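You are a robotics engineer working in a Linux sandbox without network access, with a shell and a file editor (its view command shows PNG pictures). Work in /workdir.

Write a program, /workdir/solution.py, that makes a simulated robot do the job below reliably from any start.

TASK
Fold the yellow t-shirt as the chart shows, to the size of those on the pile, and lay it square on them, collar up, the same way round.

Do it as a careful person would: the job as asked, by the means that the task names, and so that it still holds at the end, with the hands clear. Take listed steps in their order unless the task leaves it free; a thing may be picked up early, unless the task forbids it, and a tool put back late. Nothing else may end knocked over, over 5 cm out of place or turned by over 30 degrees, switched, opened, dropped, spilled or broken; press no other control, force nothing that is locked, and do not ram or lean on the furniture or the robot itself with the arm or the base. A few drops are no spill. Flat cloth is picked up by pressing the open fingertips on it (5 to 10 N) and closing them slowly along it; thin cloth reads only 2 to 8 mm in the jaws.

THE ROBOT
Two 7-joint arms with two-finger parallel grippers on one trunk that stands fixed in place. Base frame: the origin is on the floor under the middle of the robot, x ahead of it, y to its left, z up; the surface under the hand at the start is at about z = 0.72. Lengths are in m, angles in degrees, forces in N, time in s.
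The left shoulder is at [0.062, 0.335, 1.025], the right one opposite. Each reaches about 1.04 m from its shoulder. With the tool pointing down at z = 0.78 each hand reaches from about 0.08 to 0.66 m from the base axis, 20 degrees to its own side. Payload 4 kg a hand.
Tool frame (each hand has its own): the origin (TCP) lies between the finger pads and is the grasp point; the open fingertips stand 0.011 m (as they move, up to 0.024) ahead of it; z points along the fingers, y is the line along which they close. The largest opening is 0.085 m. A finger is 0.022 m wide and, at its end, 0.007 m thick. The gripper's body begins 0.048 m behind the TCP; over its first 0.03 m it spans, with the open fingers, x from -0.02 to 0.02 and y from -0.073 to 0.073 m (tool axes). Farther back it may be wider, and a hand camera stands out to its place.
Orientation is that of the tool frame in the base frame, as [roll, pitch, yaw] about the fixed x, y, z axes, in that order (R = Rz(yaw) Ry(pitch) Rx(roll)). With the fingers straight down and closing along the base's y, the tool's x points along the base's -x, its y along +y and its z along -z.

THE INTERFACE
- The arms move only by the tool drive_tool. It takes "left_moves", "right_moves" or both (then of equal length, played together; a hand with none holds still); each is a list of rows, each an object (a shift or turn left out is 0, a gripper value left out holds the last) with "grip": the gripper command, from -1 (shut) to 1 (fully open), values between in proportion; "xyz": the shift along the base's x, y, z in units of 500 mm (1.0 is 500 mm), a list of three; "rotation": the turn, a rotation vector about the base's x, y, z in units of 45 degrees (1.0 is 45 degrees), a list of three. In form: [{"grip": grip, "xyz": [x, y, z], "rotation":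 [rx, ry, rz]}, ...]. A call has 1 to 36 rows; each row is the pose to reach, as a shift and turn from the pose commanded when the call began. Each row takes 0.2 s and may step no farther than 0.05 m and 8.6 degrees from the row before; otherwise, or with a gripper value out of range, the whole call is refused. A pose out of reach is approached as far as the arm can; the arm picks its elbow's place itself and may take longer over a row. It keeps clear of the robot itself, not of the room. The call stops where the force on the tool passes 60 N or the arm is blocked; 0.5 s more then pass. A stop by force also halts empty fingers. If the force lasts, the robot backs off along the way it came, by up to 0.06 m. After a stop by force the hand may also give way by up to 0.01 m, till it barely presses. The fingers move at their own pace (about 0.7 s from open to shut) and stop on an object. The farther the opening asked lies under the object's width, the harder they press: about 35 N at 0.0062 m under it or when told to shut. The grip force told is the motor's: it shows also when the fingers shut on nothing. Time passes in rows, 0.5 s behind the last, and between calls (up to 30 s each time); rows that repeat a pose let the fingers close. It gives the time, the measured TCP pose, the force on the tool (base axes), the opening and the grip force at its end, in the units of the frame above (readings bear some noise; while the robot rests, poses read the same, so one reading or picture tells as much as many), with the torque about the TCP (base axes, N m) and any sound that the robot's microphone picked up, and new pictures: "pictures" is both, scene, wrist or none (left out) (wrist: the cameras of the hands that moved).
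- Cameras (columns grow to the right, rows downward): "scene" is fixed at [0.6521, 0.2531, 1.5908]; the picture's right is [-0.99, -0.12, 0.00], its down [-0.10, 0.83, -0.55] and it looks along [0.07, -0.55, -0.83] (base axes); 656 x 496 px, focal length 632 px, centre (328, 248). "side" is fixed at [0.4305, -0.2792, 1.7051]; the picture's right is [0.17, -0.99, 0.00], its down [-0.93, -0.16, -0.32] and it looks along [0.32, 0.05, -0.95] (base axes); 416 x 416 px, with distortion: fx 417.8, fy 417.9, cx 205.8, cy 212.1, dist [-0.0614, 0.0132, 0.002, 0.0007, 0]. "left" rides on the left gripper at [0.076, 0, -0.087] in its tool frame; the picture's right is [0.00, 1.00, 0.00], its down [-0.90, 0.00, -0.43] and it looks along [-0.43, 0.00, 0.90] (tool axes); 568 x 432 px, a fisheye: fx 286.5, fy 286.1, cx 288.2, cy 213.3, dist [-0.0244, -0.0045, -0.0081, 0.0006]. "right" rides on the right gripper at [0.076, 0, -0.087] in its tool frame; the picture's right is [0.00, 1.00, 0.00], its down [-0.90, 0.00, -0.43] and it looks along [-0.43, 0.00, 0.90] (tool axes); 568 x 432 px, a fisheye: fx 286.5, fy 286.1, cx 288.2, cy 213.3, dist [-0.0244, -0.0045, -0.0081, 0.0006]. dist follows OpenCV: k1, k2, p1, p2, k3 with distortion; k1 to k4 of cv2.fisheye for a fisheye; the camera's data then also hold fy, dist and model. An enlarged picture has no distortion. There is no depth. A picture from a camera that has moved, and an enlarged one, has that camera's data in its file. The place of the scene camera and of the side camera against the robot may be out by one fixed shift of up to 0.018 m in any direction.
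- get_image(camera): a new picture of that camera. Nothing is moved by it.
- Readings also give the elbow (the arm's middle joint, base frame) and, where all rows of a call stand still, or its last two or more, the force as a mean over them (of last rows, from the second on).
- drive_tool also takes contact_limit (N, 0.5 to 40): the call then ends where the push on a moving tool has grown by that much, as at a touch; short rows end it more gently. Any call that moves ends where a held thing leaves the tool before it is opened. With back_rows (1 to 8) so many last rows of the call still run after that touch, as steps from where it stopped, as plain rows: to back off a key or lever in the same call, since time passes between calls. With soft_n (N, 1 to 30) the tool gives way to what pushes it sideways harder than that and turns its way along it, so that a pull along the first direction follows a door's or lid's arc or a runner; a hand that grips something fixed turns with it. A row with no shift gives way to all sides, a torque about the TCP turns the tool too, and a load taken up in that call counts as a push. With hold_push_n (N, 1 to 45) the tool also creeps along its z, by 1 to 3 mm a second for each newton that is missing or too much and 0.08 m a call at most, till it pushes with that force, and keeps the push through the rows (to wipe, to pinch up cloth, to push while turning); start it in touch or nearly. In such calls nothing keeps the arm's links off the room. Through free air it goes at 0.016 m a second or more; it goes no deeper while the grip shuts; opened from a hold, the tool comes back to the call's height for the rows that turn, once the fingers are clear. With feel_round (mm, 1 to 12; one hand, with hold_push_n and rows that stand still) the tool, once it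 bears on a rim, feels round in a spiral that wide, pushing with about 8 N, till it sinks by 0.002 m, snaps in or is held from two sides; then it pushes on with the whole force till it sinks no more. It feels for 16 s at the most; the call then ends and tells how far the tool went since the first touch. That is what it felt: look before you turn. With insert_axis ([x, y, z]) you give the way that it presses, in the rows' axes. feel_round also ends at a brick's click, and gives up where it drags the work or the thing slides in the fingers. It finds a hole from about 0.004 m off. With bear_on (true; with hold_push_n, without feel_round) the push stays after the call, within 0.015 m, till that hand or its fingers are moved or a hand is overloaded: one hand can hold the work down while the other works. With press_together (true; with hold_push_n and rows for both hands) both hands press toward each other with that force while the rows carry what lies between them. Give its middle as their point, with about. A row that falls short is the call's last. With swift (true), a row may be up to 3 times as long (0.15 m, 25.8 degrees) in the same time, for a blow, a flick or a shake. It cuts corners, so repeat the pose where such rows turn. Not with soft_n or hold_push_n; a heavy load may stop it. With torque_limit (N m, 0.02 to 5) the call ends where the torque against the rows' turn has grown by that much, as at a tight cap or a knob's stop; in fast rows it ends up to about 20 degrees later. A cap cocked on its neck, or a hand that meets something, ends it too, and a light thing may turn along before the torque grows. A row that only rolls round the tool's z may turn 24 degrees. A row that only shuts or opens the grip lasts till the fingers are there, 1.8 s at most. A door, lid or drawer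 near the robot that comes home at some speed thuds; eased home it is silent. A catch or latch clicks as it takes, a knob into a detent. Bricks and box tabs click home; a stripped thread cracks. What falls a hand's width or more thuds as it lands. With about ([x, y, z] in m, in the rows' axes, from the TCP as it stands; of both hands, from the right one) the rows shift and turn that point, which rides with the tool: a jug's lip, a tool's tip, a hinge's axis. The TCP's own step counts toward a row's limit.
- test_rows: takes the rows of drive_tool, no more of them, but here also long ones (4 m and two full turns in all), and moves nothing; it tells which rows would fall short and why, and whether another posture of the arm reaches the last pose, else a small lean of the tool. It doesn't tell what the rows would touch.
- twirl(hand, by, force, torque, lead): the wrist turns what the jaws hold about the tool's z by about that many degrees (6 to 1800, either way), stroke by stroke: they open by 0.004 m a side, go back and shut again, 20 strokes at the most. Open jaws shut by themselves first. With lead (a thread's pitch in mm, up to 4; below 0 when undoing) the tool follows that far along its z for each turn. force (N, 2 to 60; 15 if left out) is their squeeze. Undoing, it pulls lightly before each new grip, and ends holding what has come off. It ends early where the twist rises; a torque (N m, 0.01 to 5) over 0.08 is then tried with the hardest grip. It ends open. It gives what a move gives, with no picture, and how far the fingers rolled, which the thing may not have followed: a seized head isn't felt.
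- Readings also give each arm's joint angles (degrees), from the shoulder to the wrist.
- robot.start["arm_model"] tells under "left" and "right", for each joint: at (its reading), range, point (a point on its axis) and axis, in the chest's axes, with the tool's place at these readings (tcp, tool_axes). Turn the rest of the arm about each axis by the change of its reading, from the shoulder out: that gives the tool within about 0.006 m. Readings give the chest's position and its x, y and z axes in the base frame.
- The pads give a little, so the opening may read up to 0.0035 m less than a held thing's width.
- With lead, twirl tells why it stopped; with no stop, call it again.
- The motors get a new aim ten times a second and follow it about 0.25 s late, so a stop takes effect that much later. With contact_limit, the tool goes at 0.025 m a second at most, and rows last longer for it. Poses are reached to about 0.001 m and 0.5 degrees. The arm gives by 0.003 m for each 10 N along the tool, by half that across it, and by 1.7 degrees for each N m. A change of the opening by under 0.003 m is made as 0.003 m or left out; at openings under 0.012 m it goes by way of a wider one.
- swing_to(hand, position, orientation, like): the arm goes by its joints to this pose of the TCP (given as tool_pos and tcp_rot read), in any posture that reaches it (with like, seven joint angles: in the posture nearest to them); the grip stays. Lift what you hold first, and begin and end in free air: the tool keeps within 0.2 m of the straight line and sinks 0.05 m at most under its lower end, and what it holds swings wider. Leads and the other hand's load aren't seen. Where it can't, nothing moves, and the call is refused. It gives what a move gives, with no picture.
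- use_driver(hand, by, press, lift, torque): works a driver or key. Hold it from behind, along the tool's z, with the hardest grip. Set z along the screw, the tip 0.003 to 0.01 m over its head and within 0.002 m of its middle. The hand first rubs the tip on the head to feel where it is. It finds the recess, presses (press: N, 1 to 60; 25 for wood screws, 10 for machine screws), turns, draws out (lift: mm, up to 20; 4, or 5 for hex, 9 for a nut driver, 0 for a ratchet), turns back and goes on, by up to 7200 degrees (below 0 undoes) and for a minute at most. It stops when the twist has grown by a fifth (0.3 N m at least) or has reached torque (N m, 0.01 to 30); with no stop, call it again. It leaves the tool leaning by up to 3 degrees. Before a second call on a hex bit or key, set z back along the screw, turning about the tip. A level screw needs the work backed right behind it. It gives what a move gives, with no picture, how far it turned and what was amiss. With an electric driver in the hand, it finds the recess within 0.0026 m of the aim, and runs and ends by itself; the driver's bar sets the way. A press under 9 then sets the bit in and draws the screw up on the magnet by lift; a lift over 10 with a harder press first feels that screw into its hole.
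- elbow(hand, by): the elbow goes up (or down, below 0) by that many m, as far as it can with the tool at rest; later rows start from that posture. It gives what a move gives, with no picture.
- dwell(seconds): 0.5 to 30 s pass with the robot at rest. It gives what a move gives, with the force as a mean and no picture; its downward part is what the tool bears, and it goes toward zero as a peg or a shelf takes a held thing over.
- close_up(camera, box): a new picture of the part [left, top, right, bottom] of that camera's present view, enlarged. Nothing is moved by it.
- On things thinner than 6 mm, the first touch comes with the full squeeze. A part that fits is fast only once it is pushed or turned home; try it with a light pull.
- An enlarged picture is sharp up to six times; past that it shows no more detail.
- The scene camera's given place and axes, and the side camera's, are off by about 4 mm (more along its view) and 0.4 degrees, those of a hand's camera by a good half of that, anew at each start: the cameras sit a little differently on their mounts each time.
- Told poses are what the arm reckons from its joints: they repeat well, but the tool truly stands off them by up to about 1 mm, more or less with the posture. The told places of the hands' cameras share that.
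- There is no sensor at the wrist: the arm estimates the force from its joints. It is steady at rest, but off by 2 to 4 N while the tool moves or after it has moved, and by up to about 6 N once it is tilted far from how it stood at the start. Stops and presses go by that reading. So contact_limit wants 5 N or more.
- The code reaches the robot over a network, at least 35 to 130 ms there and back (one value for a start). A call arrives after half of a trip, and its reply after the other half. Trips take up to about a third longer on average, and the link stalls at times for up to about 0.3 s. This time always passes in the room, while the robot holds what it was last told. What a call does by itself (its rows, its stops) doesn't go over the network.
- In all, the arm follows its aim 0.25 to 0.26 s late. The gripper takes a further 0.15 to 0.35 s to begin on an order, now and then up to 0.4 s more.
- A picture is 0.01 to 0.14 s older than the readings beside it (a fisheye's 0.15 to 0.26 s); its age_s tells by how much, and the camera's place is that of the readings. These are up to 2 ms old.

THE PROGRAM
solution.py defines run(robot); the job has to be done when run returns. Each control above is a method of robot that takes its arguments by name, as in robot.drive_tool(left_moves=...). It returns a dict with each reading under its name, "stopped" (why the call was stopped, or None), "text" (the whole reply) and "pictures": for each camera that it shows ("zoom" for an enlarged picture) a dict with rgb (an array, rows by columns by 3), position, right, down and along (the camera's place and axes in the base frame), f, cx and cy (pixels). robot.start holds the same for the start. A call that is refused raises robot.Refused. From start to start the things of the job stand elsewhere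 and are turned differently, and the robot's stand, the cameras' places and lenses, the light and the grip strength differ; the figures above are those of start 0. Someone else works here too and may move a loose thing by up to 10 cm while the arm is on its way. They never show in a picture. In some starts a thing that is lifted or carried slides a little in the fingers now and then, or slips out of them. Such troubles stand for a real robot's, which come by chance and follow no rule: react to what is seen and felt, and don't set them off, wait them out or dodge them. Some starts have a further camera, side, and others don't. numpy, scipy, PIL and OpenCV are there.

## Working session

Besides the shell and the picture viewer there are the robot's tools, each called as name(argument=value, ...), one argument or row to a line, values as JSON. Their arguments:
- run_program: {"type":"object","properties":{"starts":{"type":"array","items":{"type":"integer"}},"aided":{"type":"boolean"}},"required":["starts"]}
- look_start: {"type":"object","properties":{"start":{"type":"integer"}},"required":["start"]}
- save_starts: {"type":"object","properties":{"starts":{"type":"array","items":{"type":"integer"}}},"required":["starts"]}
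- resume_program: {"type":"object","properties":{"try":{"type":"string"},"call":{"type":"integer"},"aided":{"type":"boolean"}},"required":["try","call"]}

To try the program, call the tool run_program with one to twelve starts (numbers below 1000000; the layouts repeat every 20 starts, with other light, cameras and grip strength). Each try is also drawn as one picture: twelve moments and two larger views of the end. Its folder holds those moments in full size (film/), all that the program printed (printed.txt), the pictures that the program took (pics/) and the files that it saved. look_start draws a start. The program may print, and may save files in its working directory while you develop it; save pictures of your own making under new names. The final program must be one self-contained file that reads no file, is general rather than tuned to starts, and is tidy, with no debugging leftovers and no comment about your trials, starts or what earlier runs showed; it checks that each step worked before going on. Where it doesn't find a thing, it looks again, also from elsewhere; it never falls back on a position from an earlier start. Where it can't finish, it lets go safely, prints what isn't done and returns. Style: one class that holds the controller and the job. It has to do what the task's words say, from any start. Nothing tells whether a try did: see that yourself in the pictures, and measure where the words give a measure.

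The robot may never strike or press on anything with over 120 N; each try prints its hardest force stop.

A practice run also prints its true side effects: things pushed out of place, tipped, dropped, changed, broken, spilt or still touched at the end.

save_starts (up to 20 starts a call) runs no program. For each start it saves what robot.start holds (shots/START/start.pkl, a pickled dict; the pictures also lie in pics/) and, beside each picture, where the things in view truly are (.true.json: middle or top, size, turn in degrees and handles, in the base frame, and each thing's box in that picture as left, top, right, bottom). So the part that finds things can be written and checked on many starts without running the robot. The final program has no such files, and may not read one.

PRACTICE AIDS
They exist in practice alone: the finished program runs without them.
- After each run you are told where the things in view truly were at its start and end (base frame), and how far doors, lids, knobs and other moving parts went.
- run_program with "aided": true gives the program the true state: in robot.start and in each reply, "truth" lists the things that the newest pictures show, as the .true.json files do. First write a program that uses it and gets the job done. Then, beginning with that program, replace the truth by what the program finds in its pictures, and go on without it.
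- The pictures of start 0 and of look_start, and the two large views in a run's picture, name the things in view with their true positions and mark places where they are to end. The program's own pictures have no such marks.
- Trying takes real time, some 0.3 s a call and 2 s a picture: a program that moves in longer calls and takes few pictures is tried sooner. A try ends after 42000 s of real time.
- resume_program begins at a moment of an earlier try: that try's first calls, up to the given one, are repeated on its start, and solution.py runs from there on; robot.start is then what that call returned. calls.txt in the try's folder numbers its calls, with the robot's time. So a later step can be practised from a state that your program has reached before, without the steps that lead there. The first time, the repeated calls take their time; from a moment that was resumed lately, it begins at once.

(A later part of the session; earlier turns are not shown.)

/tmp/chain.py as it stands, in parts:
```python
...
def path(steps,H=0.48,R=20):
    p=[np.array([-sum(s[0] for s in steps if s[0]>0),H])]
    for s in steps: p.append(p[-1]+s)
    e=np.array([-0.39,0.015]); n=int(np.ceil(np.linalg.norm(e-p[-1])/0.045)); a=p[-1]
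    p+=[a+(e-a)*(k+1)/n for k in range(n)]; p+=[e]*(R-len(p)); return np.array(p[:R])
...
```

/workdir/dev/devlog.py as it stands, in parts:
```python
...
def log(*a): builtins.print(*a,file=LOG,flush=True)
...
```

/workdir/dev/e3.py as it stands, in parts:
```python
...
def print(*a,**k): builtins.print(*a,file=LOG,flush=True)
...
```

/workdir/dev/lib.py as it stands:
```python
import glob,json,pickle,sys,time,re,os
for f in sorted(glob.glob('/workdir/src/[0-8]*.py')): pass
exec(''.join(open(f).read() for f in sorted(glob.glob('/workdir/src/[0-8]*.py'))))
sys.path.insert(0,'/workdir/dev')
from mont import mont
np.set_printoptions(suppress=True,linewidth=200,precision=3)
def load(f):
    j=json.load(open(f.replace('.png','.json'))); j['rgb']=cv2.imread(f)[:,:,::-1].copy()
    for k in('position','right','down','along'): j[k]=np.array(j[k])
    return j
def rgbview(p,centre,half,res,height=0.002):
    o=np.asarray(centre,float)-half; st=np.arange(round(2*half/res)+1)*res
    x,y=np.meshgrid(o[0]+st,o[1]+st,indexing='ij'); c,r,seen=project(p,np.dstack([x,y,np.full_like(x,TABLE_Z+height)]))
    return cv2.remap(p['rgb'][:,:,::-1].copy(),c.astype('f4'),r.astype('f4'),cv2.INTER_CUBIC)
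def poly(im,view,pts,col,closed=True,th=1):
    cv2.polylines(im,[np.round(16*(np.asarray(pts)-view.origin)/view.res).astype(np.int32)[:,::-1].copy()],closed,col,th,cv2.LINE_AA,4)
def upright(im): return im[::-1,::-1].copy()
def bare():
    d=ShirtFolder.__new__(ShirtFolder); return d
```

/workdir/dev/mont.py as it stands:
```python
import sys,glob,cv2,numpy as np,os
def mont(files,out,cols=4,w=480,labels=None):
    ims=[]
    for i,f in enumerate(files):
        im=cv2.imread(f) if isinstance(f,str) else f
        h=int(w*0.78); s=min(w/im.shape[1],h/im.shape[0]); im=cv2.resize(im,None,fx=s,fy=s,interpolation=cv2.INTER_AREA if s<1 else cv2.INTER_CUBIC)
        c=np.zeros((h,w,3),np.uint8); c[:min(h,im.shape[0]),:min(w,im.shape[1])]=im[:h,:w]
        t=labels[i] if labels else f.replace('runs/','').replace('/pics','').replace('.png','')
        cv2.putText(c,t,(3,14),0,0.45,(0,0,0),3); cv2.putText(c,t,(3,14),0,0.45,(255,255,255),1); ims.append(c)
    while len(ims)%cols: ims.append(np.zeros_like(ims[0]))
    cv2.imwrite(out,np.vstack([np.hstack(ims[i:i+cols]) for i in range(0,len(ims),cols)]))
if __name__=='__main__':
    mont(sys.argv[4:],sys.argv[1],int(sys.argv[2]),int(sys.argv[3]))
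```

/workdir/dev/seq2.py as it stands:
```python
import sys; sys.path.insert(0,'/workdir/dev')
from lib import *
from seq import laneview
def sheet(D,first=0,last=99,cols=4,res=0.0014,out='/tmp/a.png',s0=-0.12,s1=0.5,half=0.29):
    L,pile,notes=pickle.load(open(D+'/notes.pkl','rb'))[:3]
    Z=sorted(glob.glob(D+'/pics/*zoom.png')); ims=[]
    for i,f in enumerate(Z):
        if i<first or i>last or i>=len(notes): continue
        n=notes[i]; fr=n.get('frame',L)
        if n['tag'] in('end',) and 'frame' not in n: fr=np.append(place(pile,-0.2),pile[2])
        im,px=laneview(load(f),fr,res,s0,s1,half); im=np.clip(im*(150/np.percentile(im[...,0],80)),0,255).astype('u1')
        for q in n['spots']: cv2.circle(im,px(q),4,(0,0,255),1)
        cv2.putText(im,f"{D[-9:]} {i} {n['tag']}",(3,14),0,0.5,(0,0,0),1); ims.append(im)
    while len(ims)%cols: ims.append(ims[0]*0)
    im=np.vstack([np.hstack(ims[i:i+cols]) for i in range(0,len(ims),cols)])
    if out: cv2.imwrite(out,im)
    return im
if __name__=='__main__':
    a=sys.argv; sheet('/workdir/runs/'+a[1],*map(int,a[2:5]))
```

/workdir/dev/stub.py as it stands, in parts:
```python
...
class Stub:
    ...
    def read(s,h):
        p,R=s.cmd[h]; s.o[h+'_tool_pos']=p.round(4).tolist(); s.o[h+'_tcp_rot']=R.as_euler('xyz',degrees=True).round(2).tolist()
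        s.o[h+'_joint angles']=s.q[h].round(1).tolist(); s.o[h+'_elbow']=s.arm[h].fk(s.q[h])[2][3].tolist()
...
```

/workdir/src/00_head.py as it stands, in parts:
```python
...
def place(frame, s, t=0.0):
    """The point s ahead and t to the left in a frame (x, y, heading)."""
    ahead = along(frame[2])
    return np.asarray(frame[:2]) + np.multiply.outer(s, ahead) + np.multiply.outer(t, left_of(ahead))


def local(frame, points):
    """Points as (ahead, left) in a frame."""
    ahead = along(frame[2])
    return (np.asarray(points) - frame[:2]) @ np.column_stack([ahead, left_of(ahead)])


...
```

View /tmp/a.png

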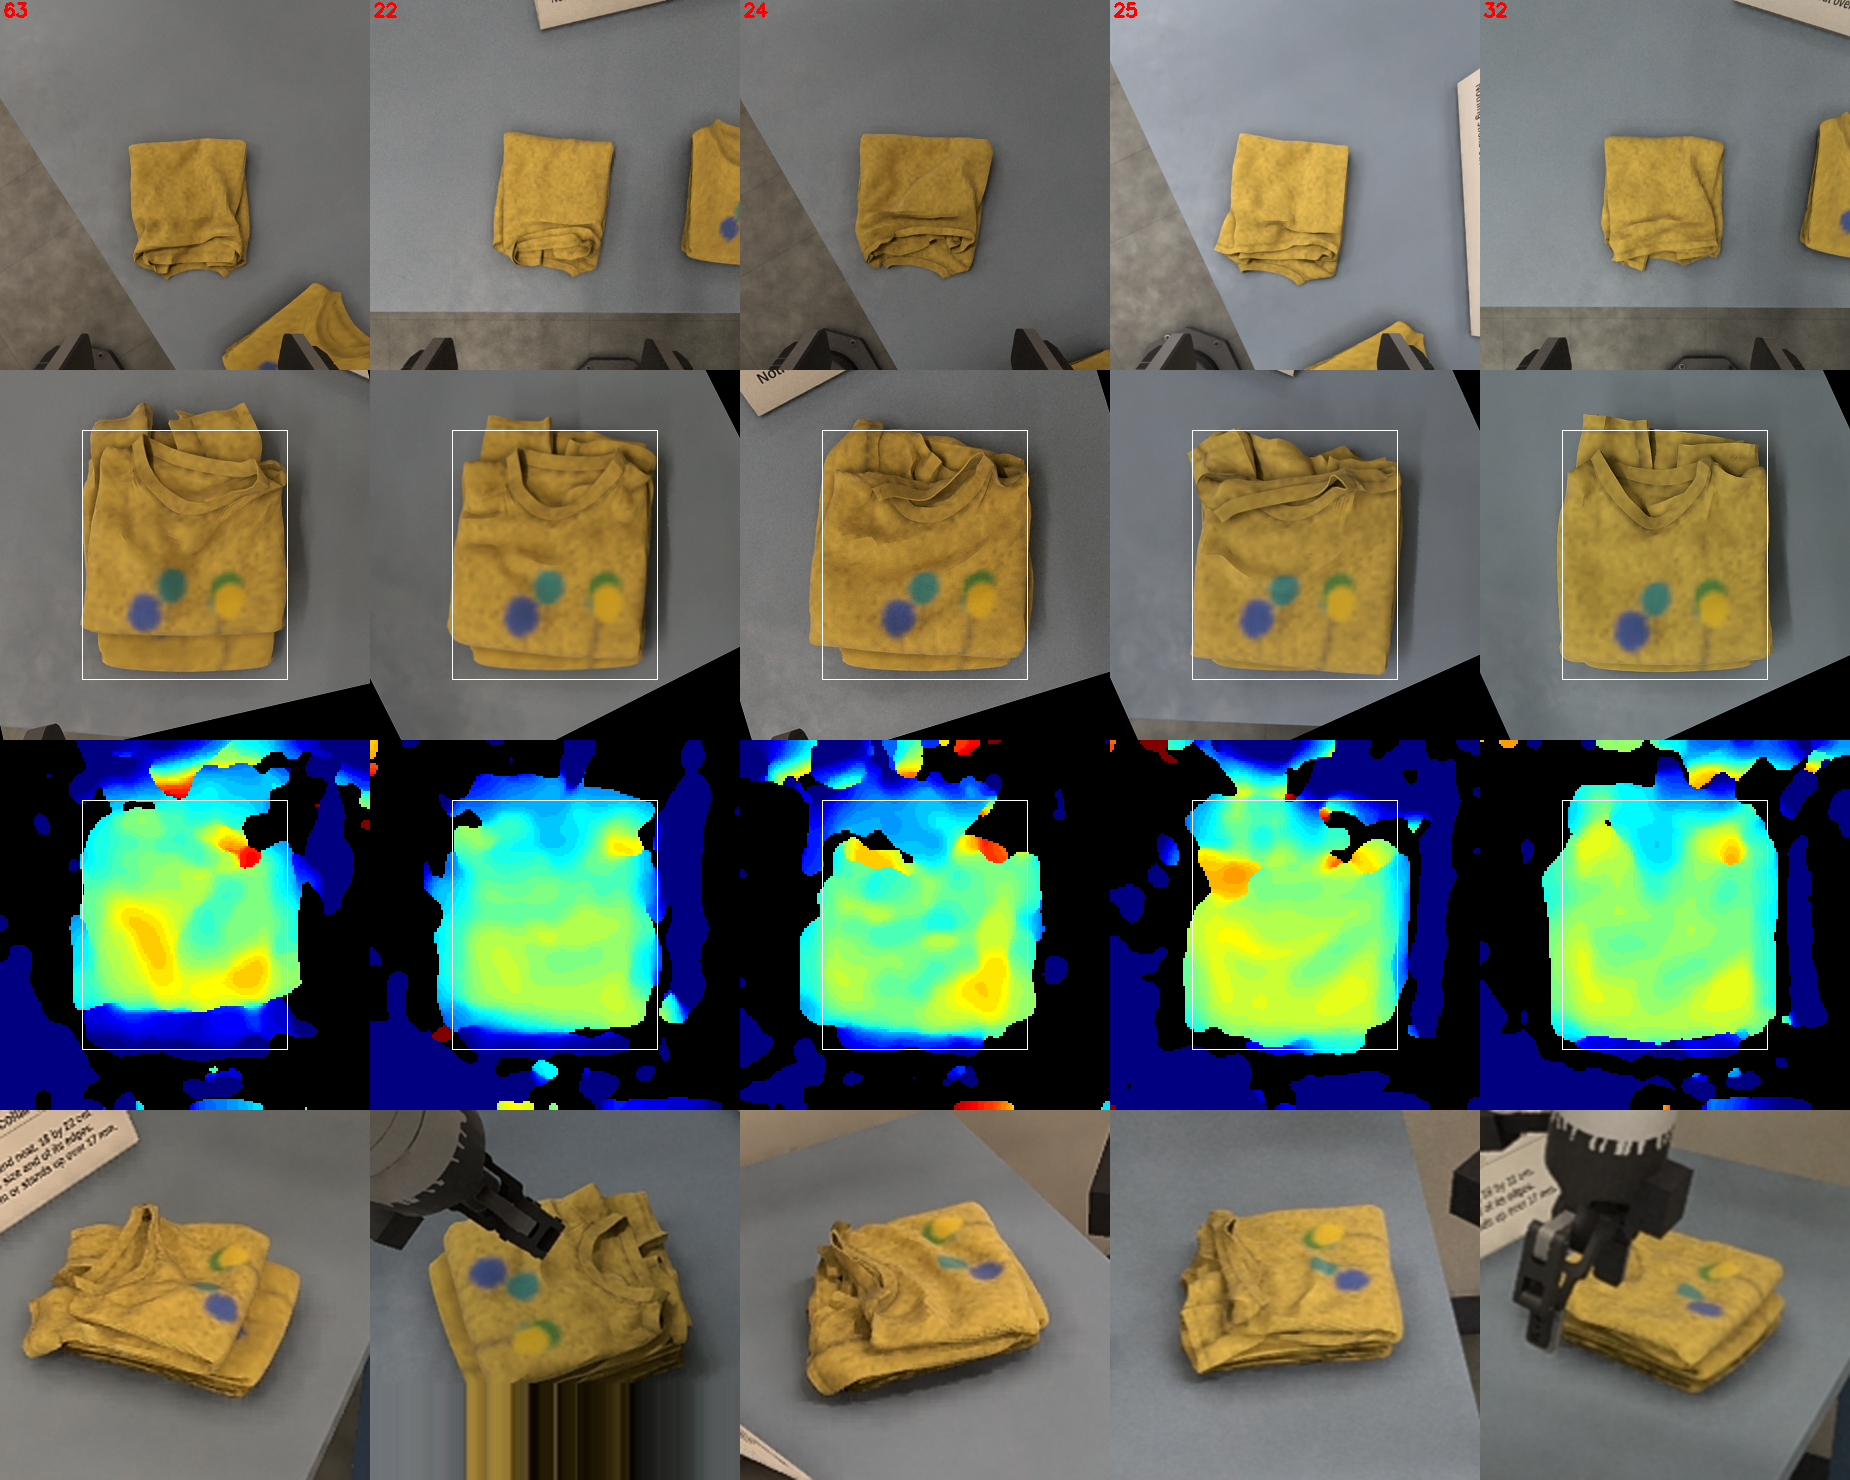

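```bash
cd /workdir; python3 - <<'E'
import cv2,glob,numpy as np
rows=[]
for n in (63,22,25,32):
    D=f'runs/016_start{n}/pics/'
    P=sorted(glob.glob(D+'*.png')); sc=[i for i,f in enumerate(P) if 'scene' in f]
    i=sc[2]
    F=P[i-2:i+1]
    ims=[cv2.resize(cv2.imread(f),(600,456)) for f in F]
    ims=[np.clip(im*(200/np.percentile(im[...,2],97)),0,255).astype('u1') for im in ims]
    for im,f in zip(ims,F): cv2.putText(im,f[9:],(3,16),0,0.5,(0,0,255),2)
    rows.append(np.hstack(ims))
cv2.imwrite('/tmp/a.png',np.vstack(rows))
E
for n in 63 22 32; do echo == $n; awk '/^PILE2/{f=1} f' runs/016_start$n/log.txt | sed 's/ J([^)]*)//g' | grep -E '^(PILE2| pinch| turn_over| approach|TRUTH)' | cut -c1-150 | head -11; done
```

```text
== 63
PILE2 (.519,-.566,-40.443)
 approach 14r 49s t=214 L(.619,-.292,.759) F(-1,2,0) w80.0 R(.655,-.435,.751) F(2,1,0) w79.2
 pinch 12r 154s t=217 L(.655,-.287,.732) F(-2,1,6) w8.0 R(.691,-.427,.725) F(1,1,4) w7.6
 turn_over 28r 383s t=224 L(.468,-.432,.969) F(1,4,1) w7.6 R(.372,-.544,.962) F(1,-1,-0) w6.8
 turn_over 14r 207s t=229 L(.590,-.536,.817) F(-1,2,-1) w7.2 R(.508,-.660,.781) F(1,1,0) w6.8
 turn_over 6r 85s t=231 L(.604,-.549,.904) F(-0,2,3) w66.0 R(.535,-.684,.837) F(1,-0,-1) w66.8
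TRUTH end open 0.26 top 0.819 own ['(-.039,-.294)', '(-.093,-.302)', '(-.127,-.198)', '(-.112,-.166)'] neck (-.122,-.274)
 approach 9r 8s t=242 R(.579,-.670,.869) F(1,2,2) w50.0 L(.549,.103,1.040) F(0,-0,0) w85.2
== 22
PILE2 (.722,-.041,-2.917)
 approach 13r 14s t=168 R(.617,.204,.758) F(-2,1,0) w84.8 L(.638,.348,.756) F(1,-1,1) w85.1
 pinch 12r 119s t=171 R(.656,.202,.731) F(-4,2,7) w7.7 L(.677,.343,.726) F(0,-2,7) w5.6
 turn_over 23r 246s t=176 L(.599,.038,.953) F(-2,-1,2) w5.1 R(.591,-.108,.956) F(-1,2,1) w7.2
 turn_over 11r 139s t=179 L(.768,.030,.783) F(-0,-3,3) w5.1 R(.761,-.115,.784) F(-2,3,-0) w7.2
 turn_over 6r 81s t=181 L(.803,.028,.840) F(-1,0,0) w65.9 R(.796,-.117,.838) F(-1,2,0) w65.9
TRUTH end open 0.26 top 0.808 own ['(.303,-.335)', '(.275,-.363)', '(.191,-.390)', '(.160,-.337)'] neck (.265,-.350)
 approach 9r 12s t=193 R(.805,-.098,.836) F(-1,1,2) w50.4 L(.600,.352,1.040) F(-1,-1,0) w84.0
TRUTH heap open 0.2 top 0.79 own ['(.224,-.102)', '(.195,-.147)', '(.114,-.161)', '(.137,-.074)'] neck (.175,-.149)
 approach 13r 26s t=227 R(.700,.103,.754) F(-2,1,2) w39.7 L(.632,.276,.752) F(-1,-0,1) w40.0
== 32
PILE2 (.720,-.128,-7.644)
 approach 17r 16s t=165 R(.604,.122,.757) F(-2,-1,2) w82.8 L(.612,.285,.754) F(1,0,1) w85.2
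 pinch 12r 165s t=169 R(.644,.118,.726) F(-1,1,7) w8.1 L(.653,.281,.727) F(-2,1,5) w5.2
TRUTH yaw open 0.27 top 0.759 own ['(.040,.038)', '(.056,-.030)', '(.146,-.018)', '(.131,.075)'] neck (.058,.008)
 approach 16r 15s t=180 R(.622,.118,.753) F(-2,3,1) w85.2 L(.620,.277,.755) F(0,-0,-0) w85.2
 pinch 12r 126s t=183 R(.662,.118,.727) F(-3,2,6) w8.1 L(.660,.278,.727) F(-2,0,5) w6.4
 turn_over 24r 280s t=188 L(.607,-.027,.947) F(-1,1,0) w6.0 R(.584,-.188,.945) F(-1,2,1) w8.1
 turn_over 11r 216s t=191 L(.766,-.049,.785) F(0,-1,1) w6.0 R(.744,-.210,.780) F(-1,1,3) w8.1
 turn_over 6r 100s t=193 L(.801,-.054,.844) F(0,1,-0) w66.0 R(.779,-.215,.831) F(-1,2,1) w65.7
TRUTH end open 0.28 top 0.802 own ['(.293,-.316)', '(.266,-.355)', '(.163,-.337)', '(.195,-.250)'] neck (.247,-.328)
 approach 9r 9s t=203 R(.796,-.203,.839) F(-1,1,2) w50.1 L(.594,.248,1.041) F(0,0,1) w82.8
```

View /tmp/a.png

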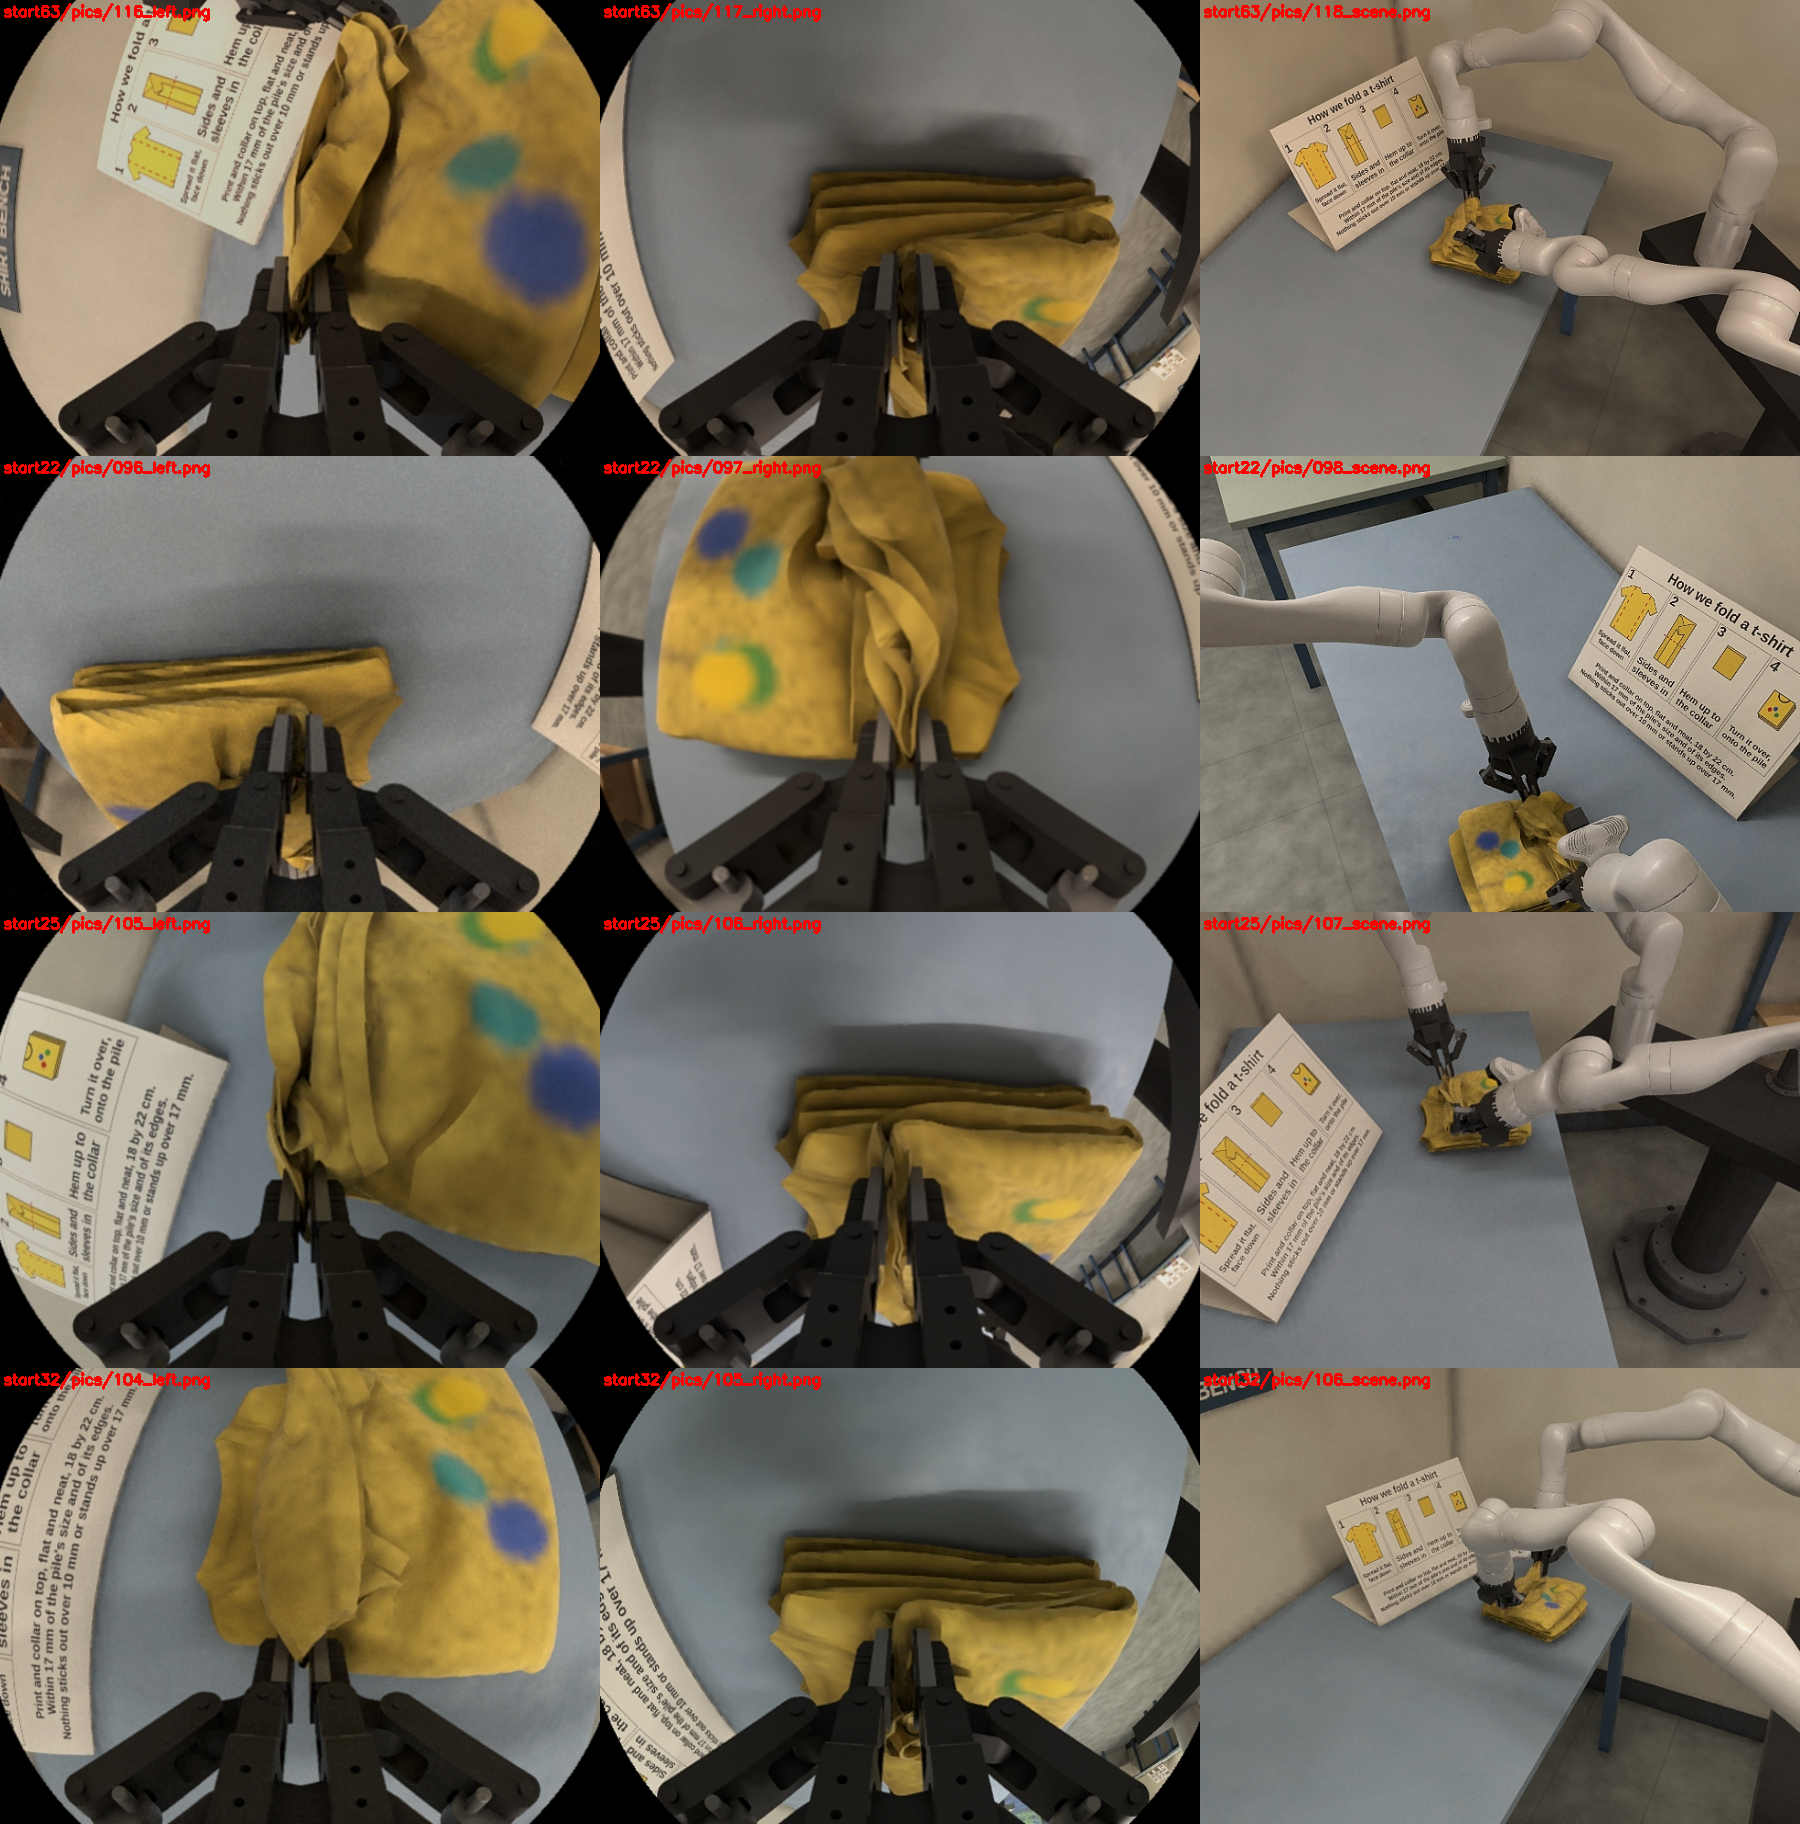

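```bash
cd /workdir; cat > dev/shift.py <<'E'
import sys; sys.path.insert(0,'/workdir/dev')
from lib import *
for n in sys.argv[2:]:
    D=f'/workdir/runs/{sys.argv[1]}_start{n}'; L=pickle.load(open(D+'/notes.pkl','rb'))[0]; lines=open(D+'/log.txt').read().split('\n'); print('==',n)
    for i,l in enumerate(lines):
        if l.startswith('PILE2'): pile=np.array(eval(l[5:]))
        m=re.match(r"TRUTH (hem|yaw|end) open \S+ top (\S+) own (\[.*\]) neck (\(.*?\))",l)
        if m:
            P=place(L,*np.array([eval(x) for x in eval(m[3])]+[eval(m[4])]).T)
            if m[1]=='end': fr=pile; ex=''
            else:
                k=re.match(r'PACKET (\(.*?\)) (\(.*?\))',lines[i+1])
                if not k: continue
                fr=np.array(eval(k[1])); sz=eval(k[2]); ex='len %.3f w %.3f'%sz
            Q=local(fr,P); print(m[1],'top',m[2],'hem-neck',np.round(1000*(Q[:2,0]-Q[4,0])),'hem t',np.round(1000*Q[:2,1]),'neck',np.round(1000*Q[4]),ex)
E
python3 dev/shift.py 016 63 22 24 25 32 34 21; python3 - <<'E'
import sys; sys.path.insert(0,'/workdir/dev')
from seq2 import *
rows=[]
for n in (21,34,32):
    D=f'/workdir/runs/016_start{n}'; notes=pickle.load(open(D+'/notes.pkl','rb'))[2]; Z=sorted(glob.glob(D+'/pics/*zoom.png'))
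    idx=[i for i,x in enumerate(notes) if x['tag'] in('hem','yaw')]; ims=[cv2.resize(cv2.imread(Z[i])[100:-50,80:-70],(370,370)) for i in idx]
    ims=[np.clip(im*(200/np.percentile(im[...,2],97)),0,255).astype('u1') for im in ims]
    while len(ims)<5: ims.append(ims[0]*0)
    rows.append(np.hstack(ims[:5]))
print(cv2.imread(Z[0]).shape)
cv2.imwrite('/tmp/a.png',np.vstack(rows))
E
```

```text
== 63
hem top 0.771 hem-neck [ 3. -4.] hem t [-42.  53.] neck [101.   8.] len 0.206 w 0.185
yaw top 0.765 hem-neck [ 5. -5.] hem t [-47.  45.] neck [105.   1.] len 0.212 w 0.189
end top 0.819 hem-neck [66. 40.] hem t [44. -4.] neck [85. -9.] 
== 22
hem top 0.763 hem-neck [ -1. -25.] hem t [-15.  21.] neck [98. -1.] len 0.208 w 0.179
yaw top 0.761 hem-neck [ -0. -22.] hem t [ 5. 38.] neck [111.  18.] len 0.211 w 0.180
end top 0.808 hem-neck [37. 11.] hem t [ -3. -32.] neck [ 84. -20.] 
== 24
hem top 0.766 hem-neck [  3. -37.] hem t [-67.  59.] neck [102.  -1.] len 0.211 w 0.203
yaw top 0.765 hem-neck [  5. -36.] hem t [-71.  64.] neck [105.   2.] len 0.213 w 0.205
end top 0.826 hem-neck [80. 31.] hem t [ 49. -54.] neck [ 52. -17.] 
== 25
hem top 0.762 hem-neck [-17. -34.] hem t [-96.  36.] neck [110. -15.] len 0.214 w 0.189
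yaw top 0.762 hem-neck [-19. -33.] hem t [-88.  46.] neck [106.  -8.] len 0.218 w 0.191
end top 0.821 hem-neck [58. 42.] hem t [ 88. -45.] neck [47.  2.] 
== 32
hem top 0.761 hem-neck [  8. -12.] hem t [-41.  20.] neck [100. -16.] len 0.207 w 0.192
yaw top 0.76 hem-neck [ 8. -9.] hem t [-33.  28.] neck [99. -7.] len 0.210 w 0.194
yaw top 0.759 hem-neck [17.  3.] hem t [-44.  24.] neck [ 93. -14.] len 0.200 w 0.192
end top 0.802 hem-neck [44. 22.] hem t [ 29. -13.] neck [81. 11.] 
== 34
hem top 0.768 hem-neck [  5. -46.] hem t [-22.  55.] neck [114.  -4.] len 0.211 w 0.204
yaw top 0.762 hem-neck [  4. -49.] hem t [-32.  42.] neck [100. -14.] len 0.211 w 0.207
yaw top 0.762 hem-neck [ 10. -44.] hem t [-32.  44.] neck [ 95. -18.] len 0.207 w 0.207
yaw top 0.763 hem-neck [ 15. -38.] hem t [-33.  42.] neck [ 91. -18.] len 0.205 w 0.207
yaw top 0.764 hem-neck [ 31. -22.] hem t [-30.  39.] neck [ 74. -20.] len 0.201 w 0.207
== 21
hem top 0.766 hem-neck [ -6. -21.] hem t [-64.  23.] neck [107.   4.] len 0.208 w 0.191
yaw top 0.763 hem-neck [ -5. -23.] hem t [-55.  33.] neck [99. 14.] len 0.208 w 0.191
yaw top 0.762 hem-neck [ -9. -23.] hem t [-65.  35.] neck [100.  16.] len 0.206 w 0.191
yaw top 0.761 hem-neck [-14. -25.] hem t [-62.  34.] neck [102.  18.] len 0.207 w 0.190
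yaw top 0.761 hem-neck [-14. -25.] hem t [-60.  30.] neck [101.  15.] len 0.209 w 0.189
(568, 568, 3)
```

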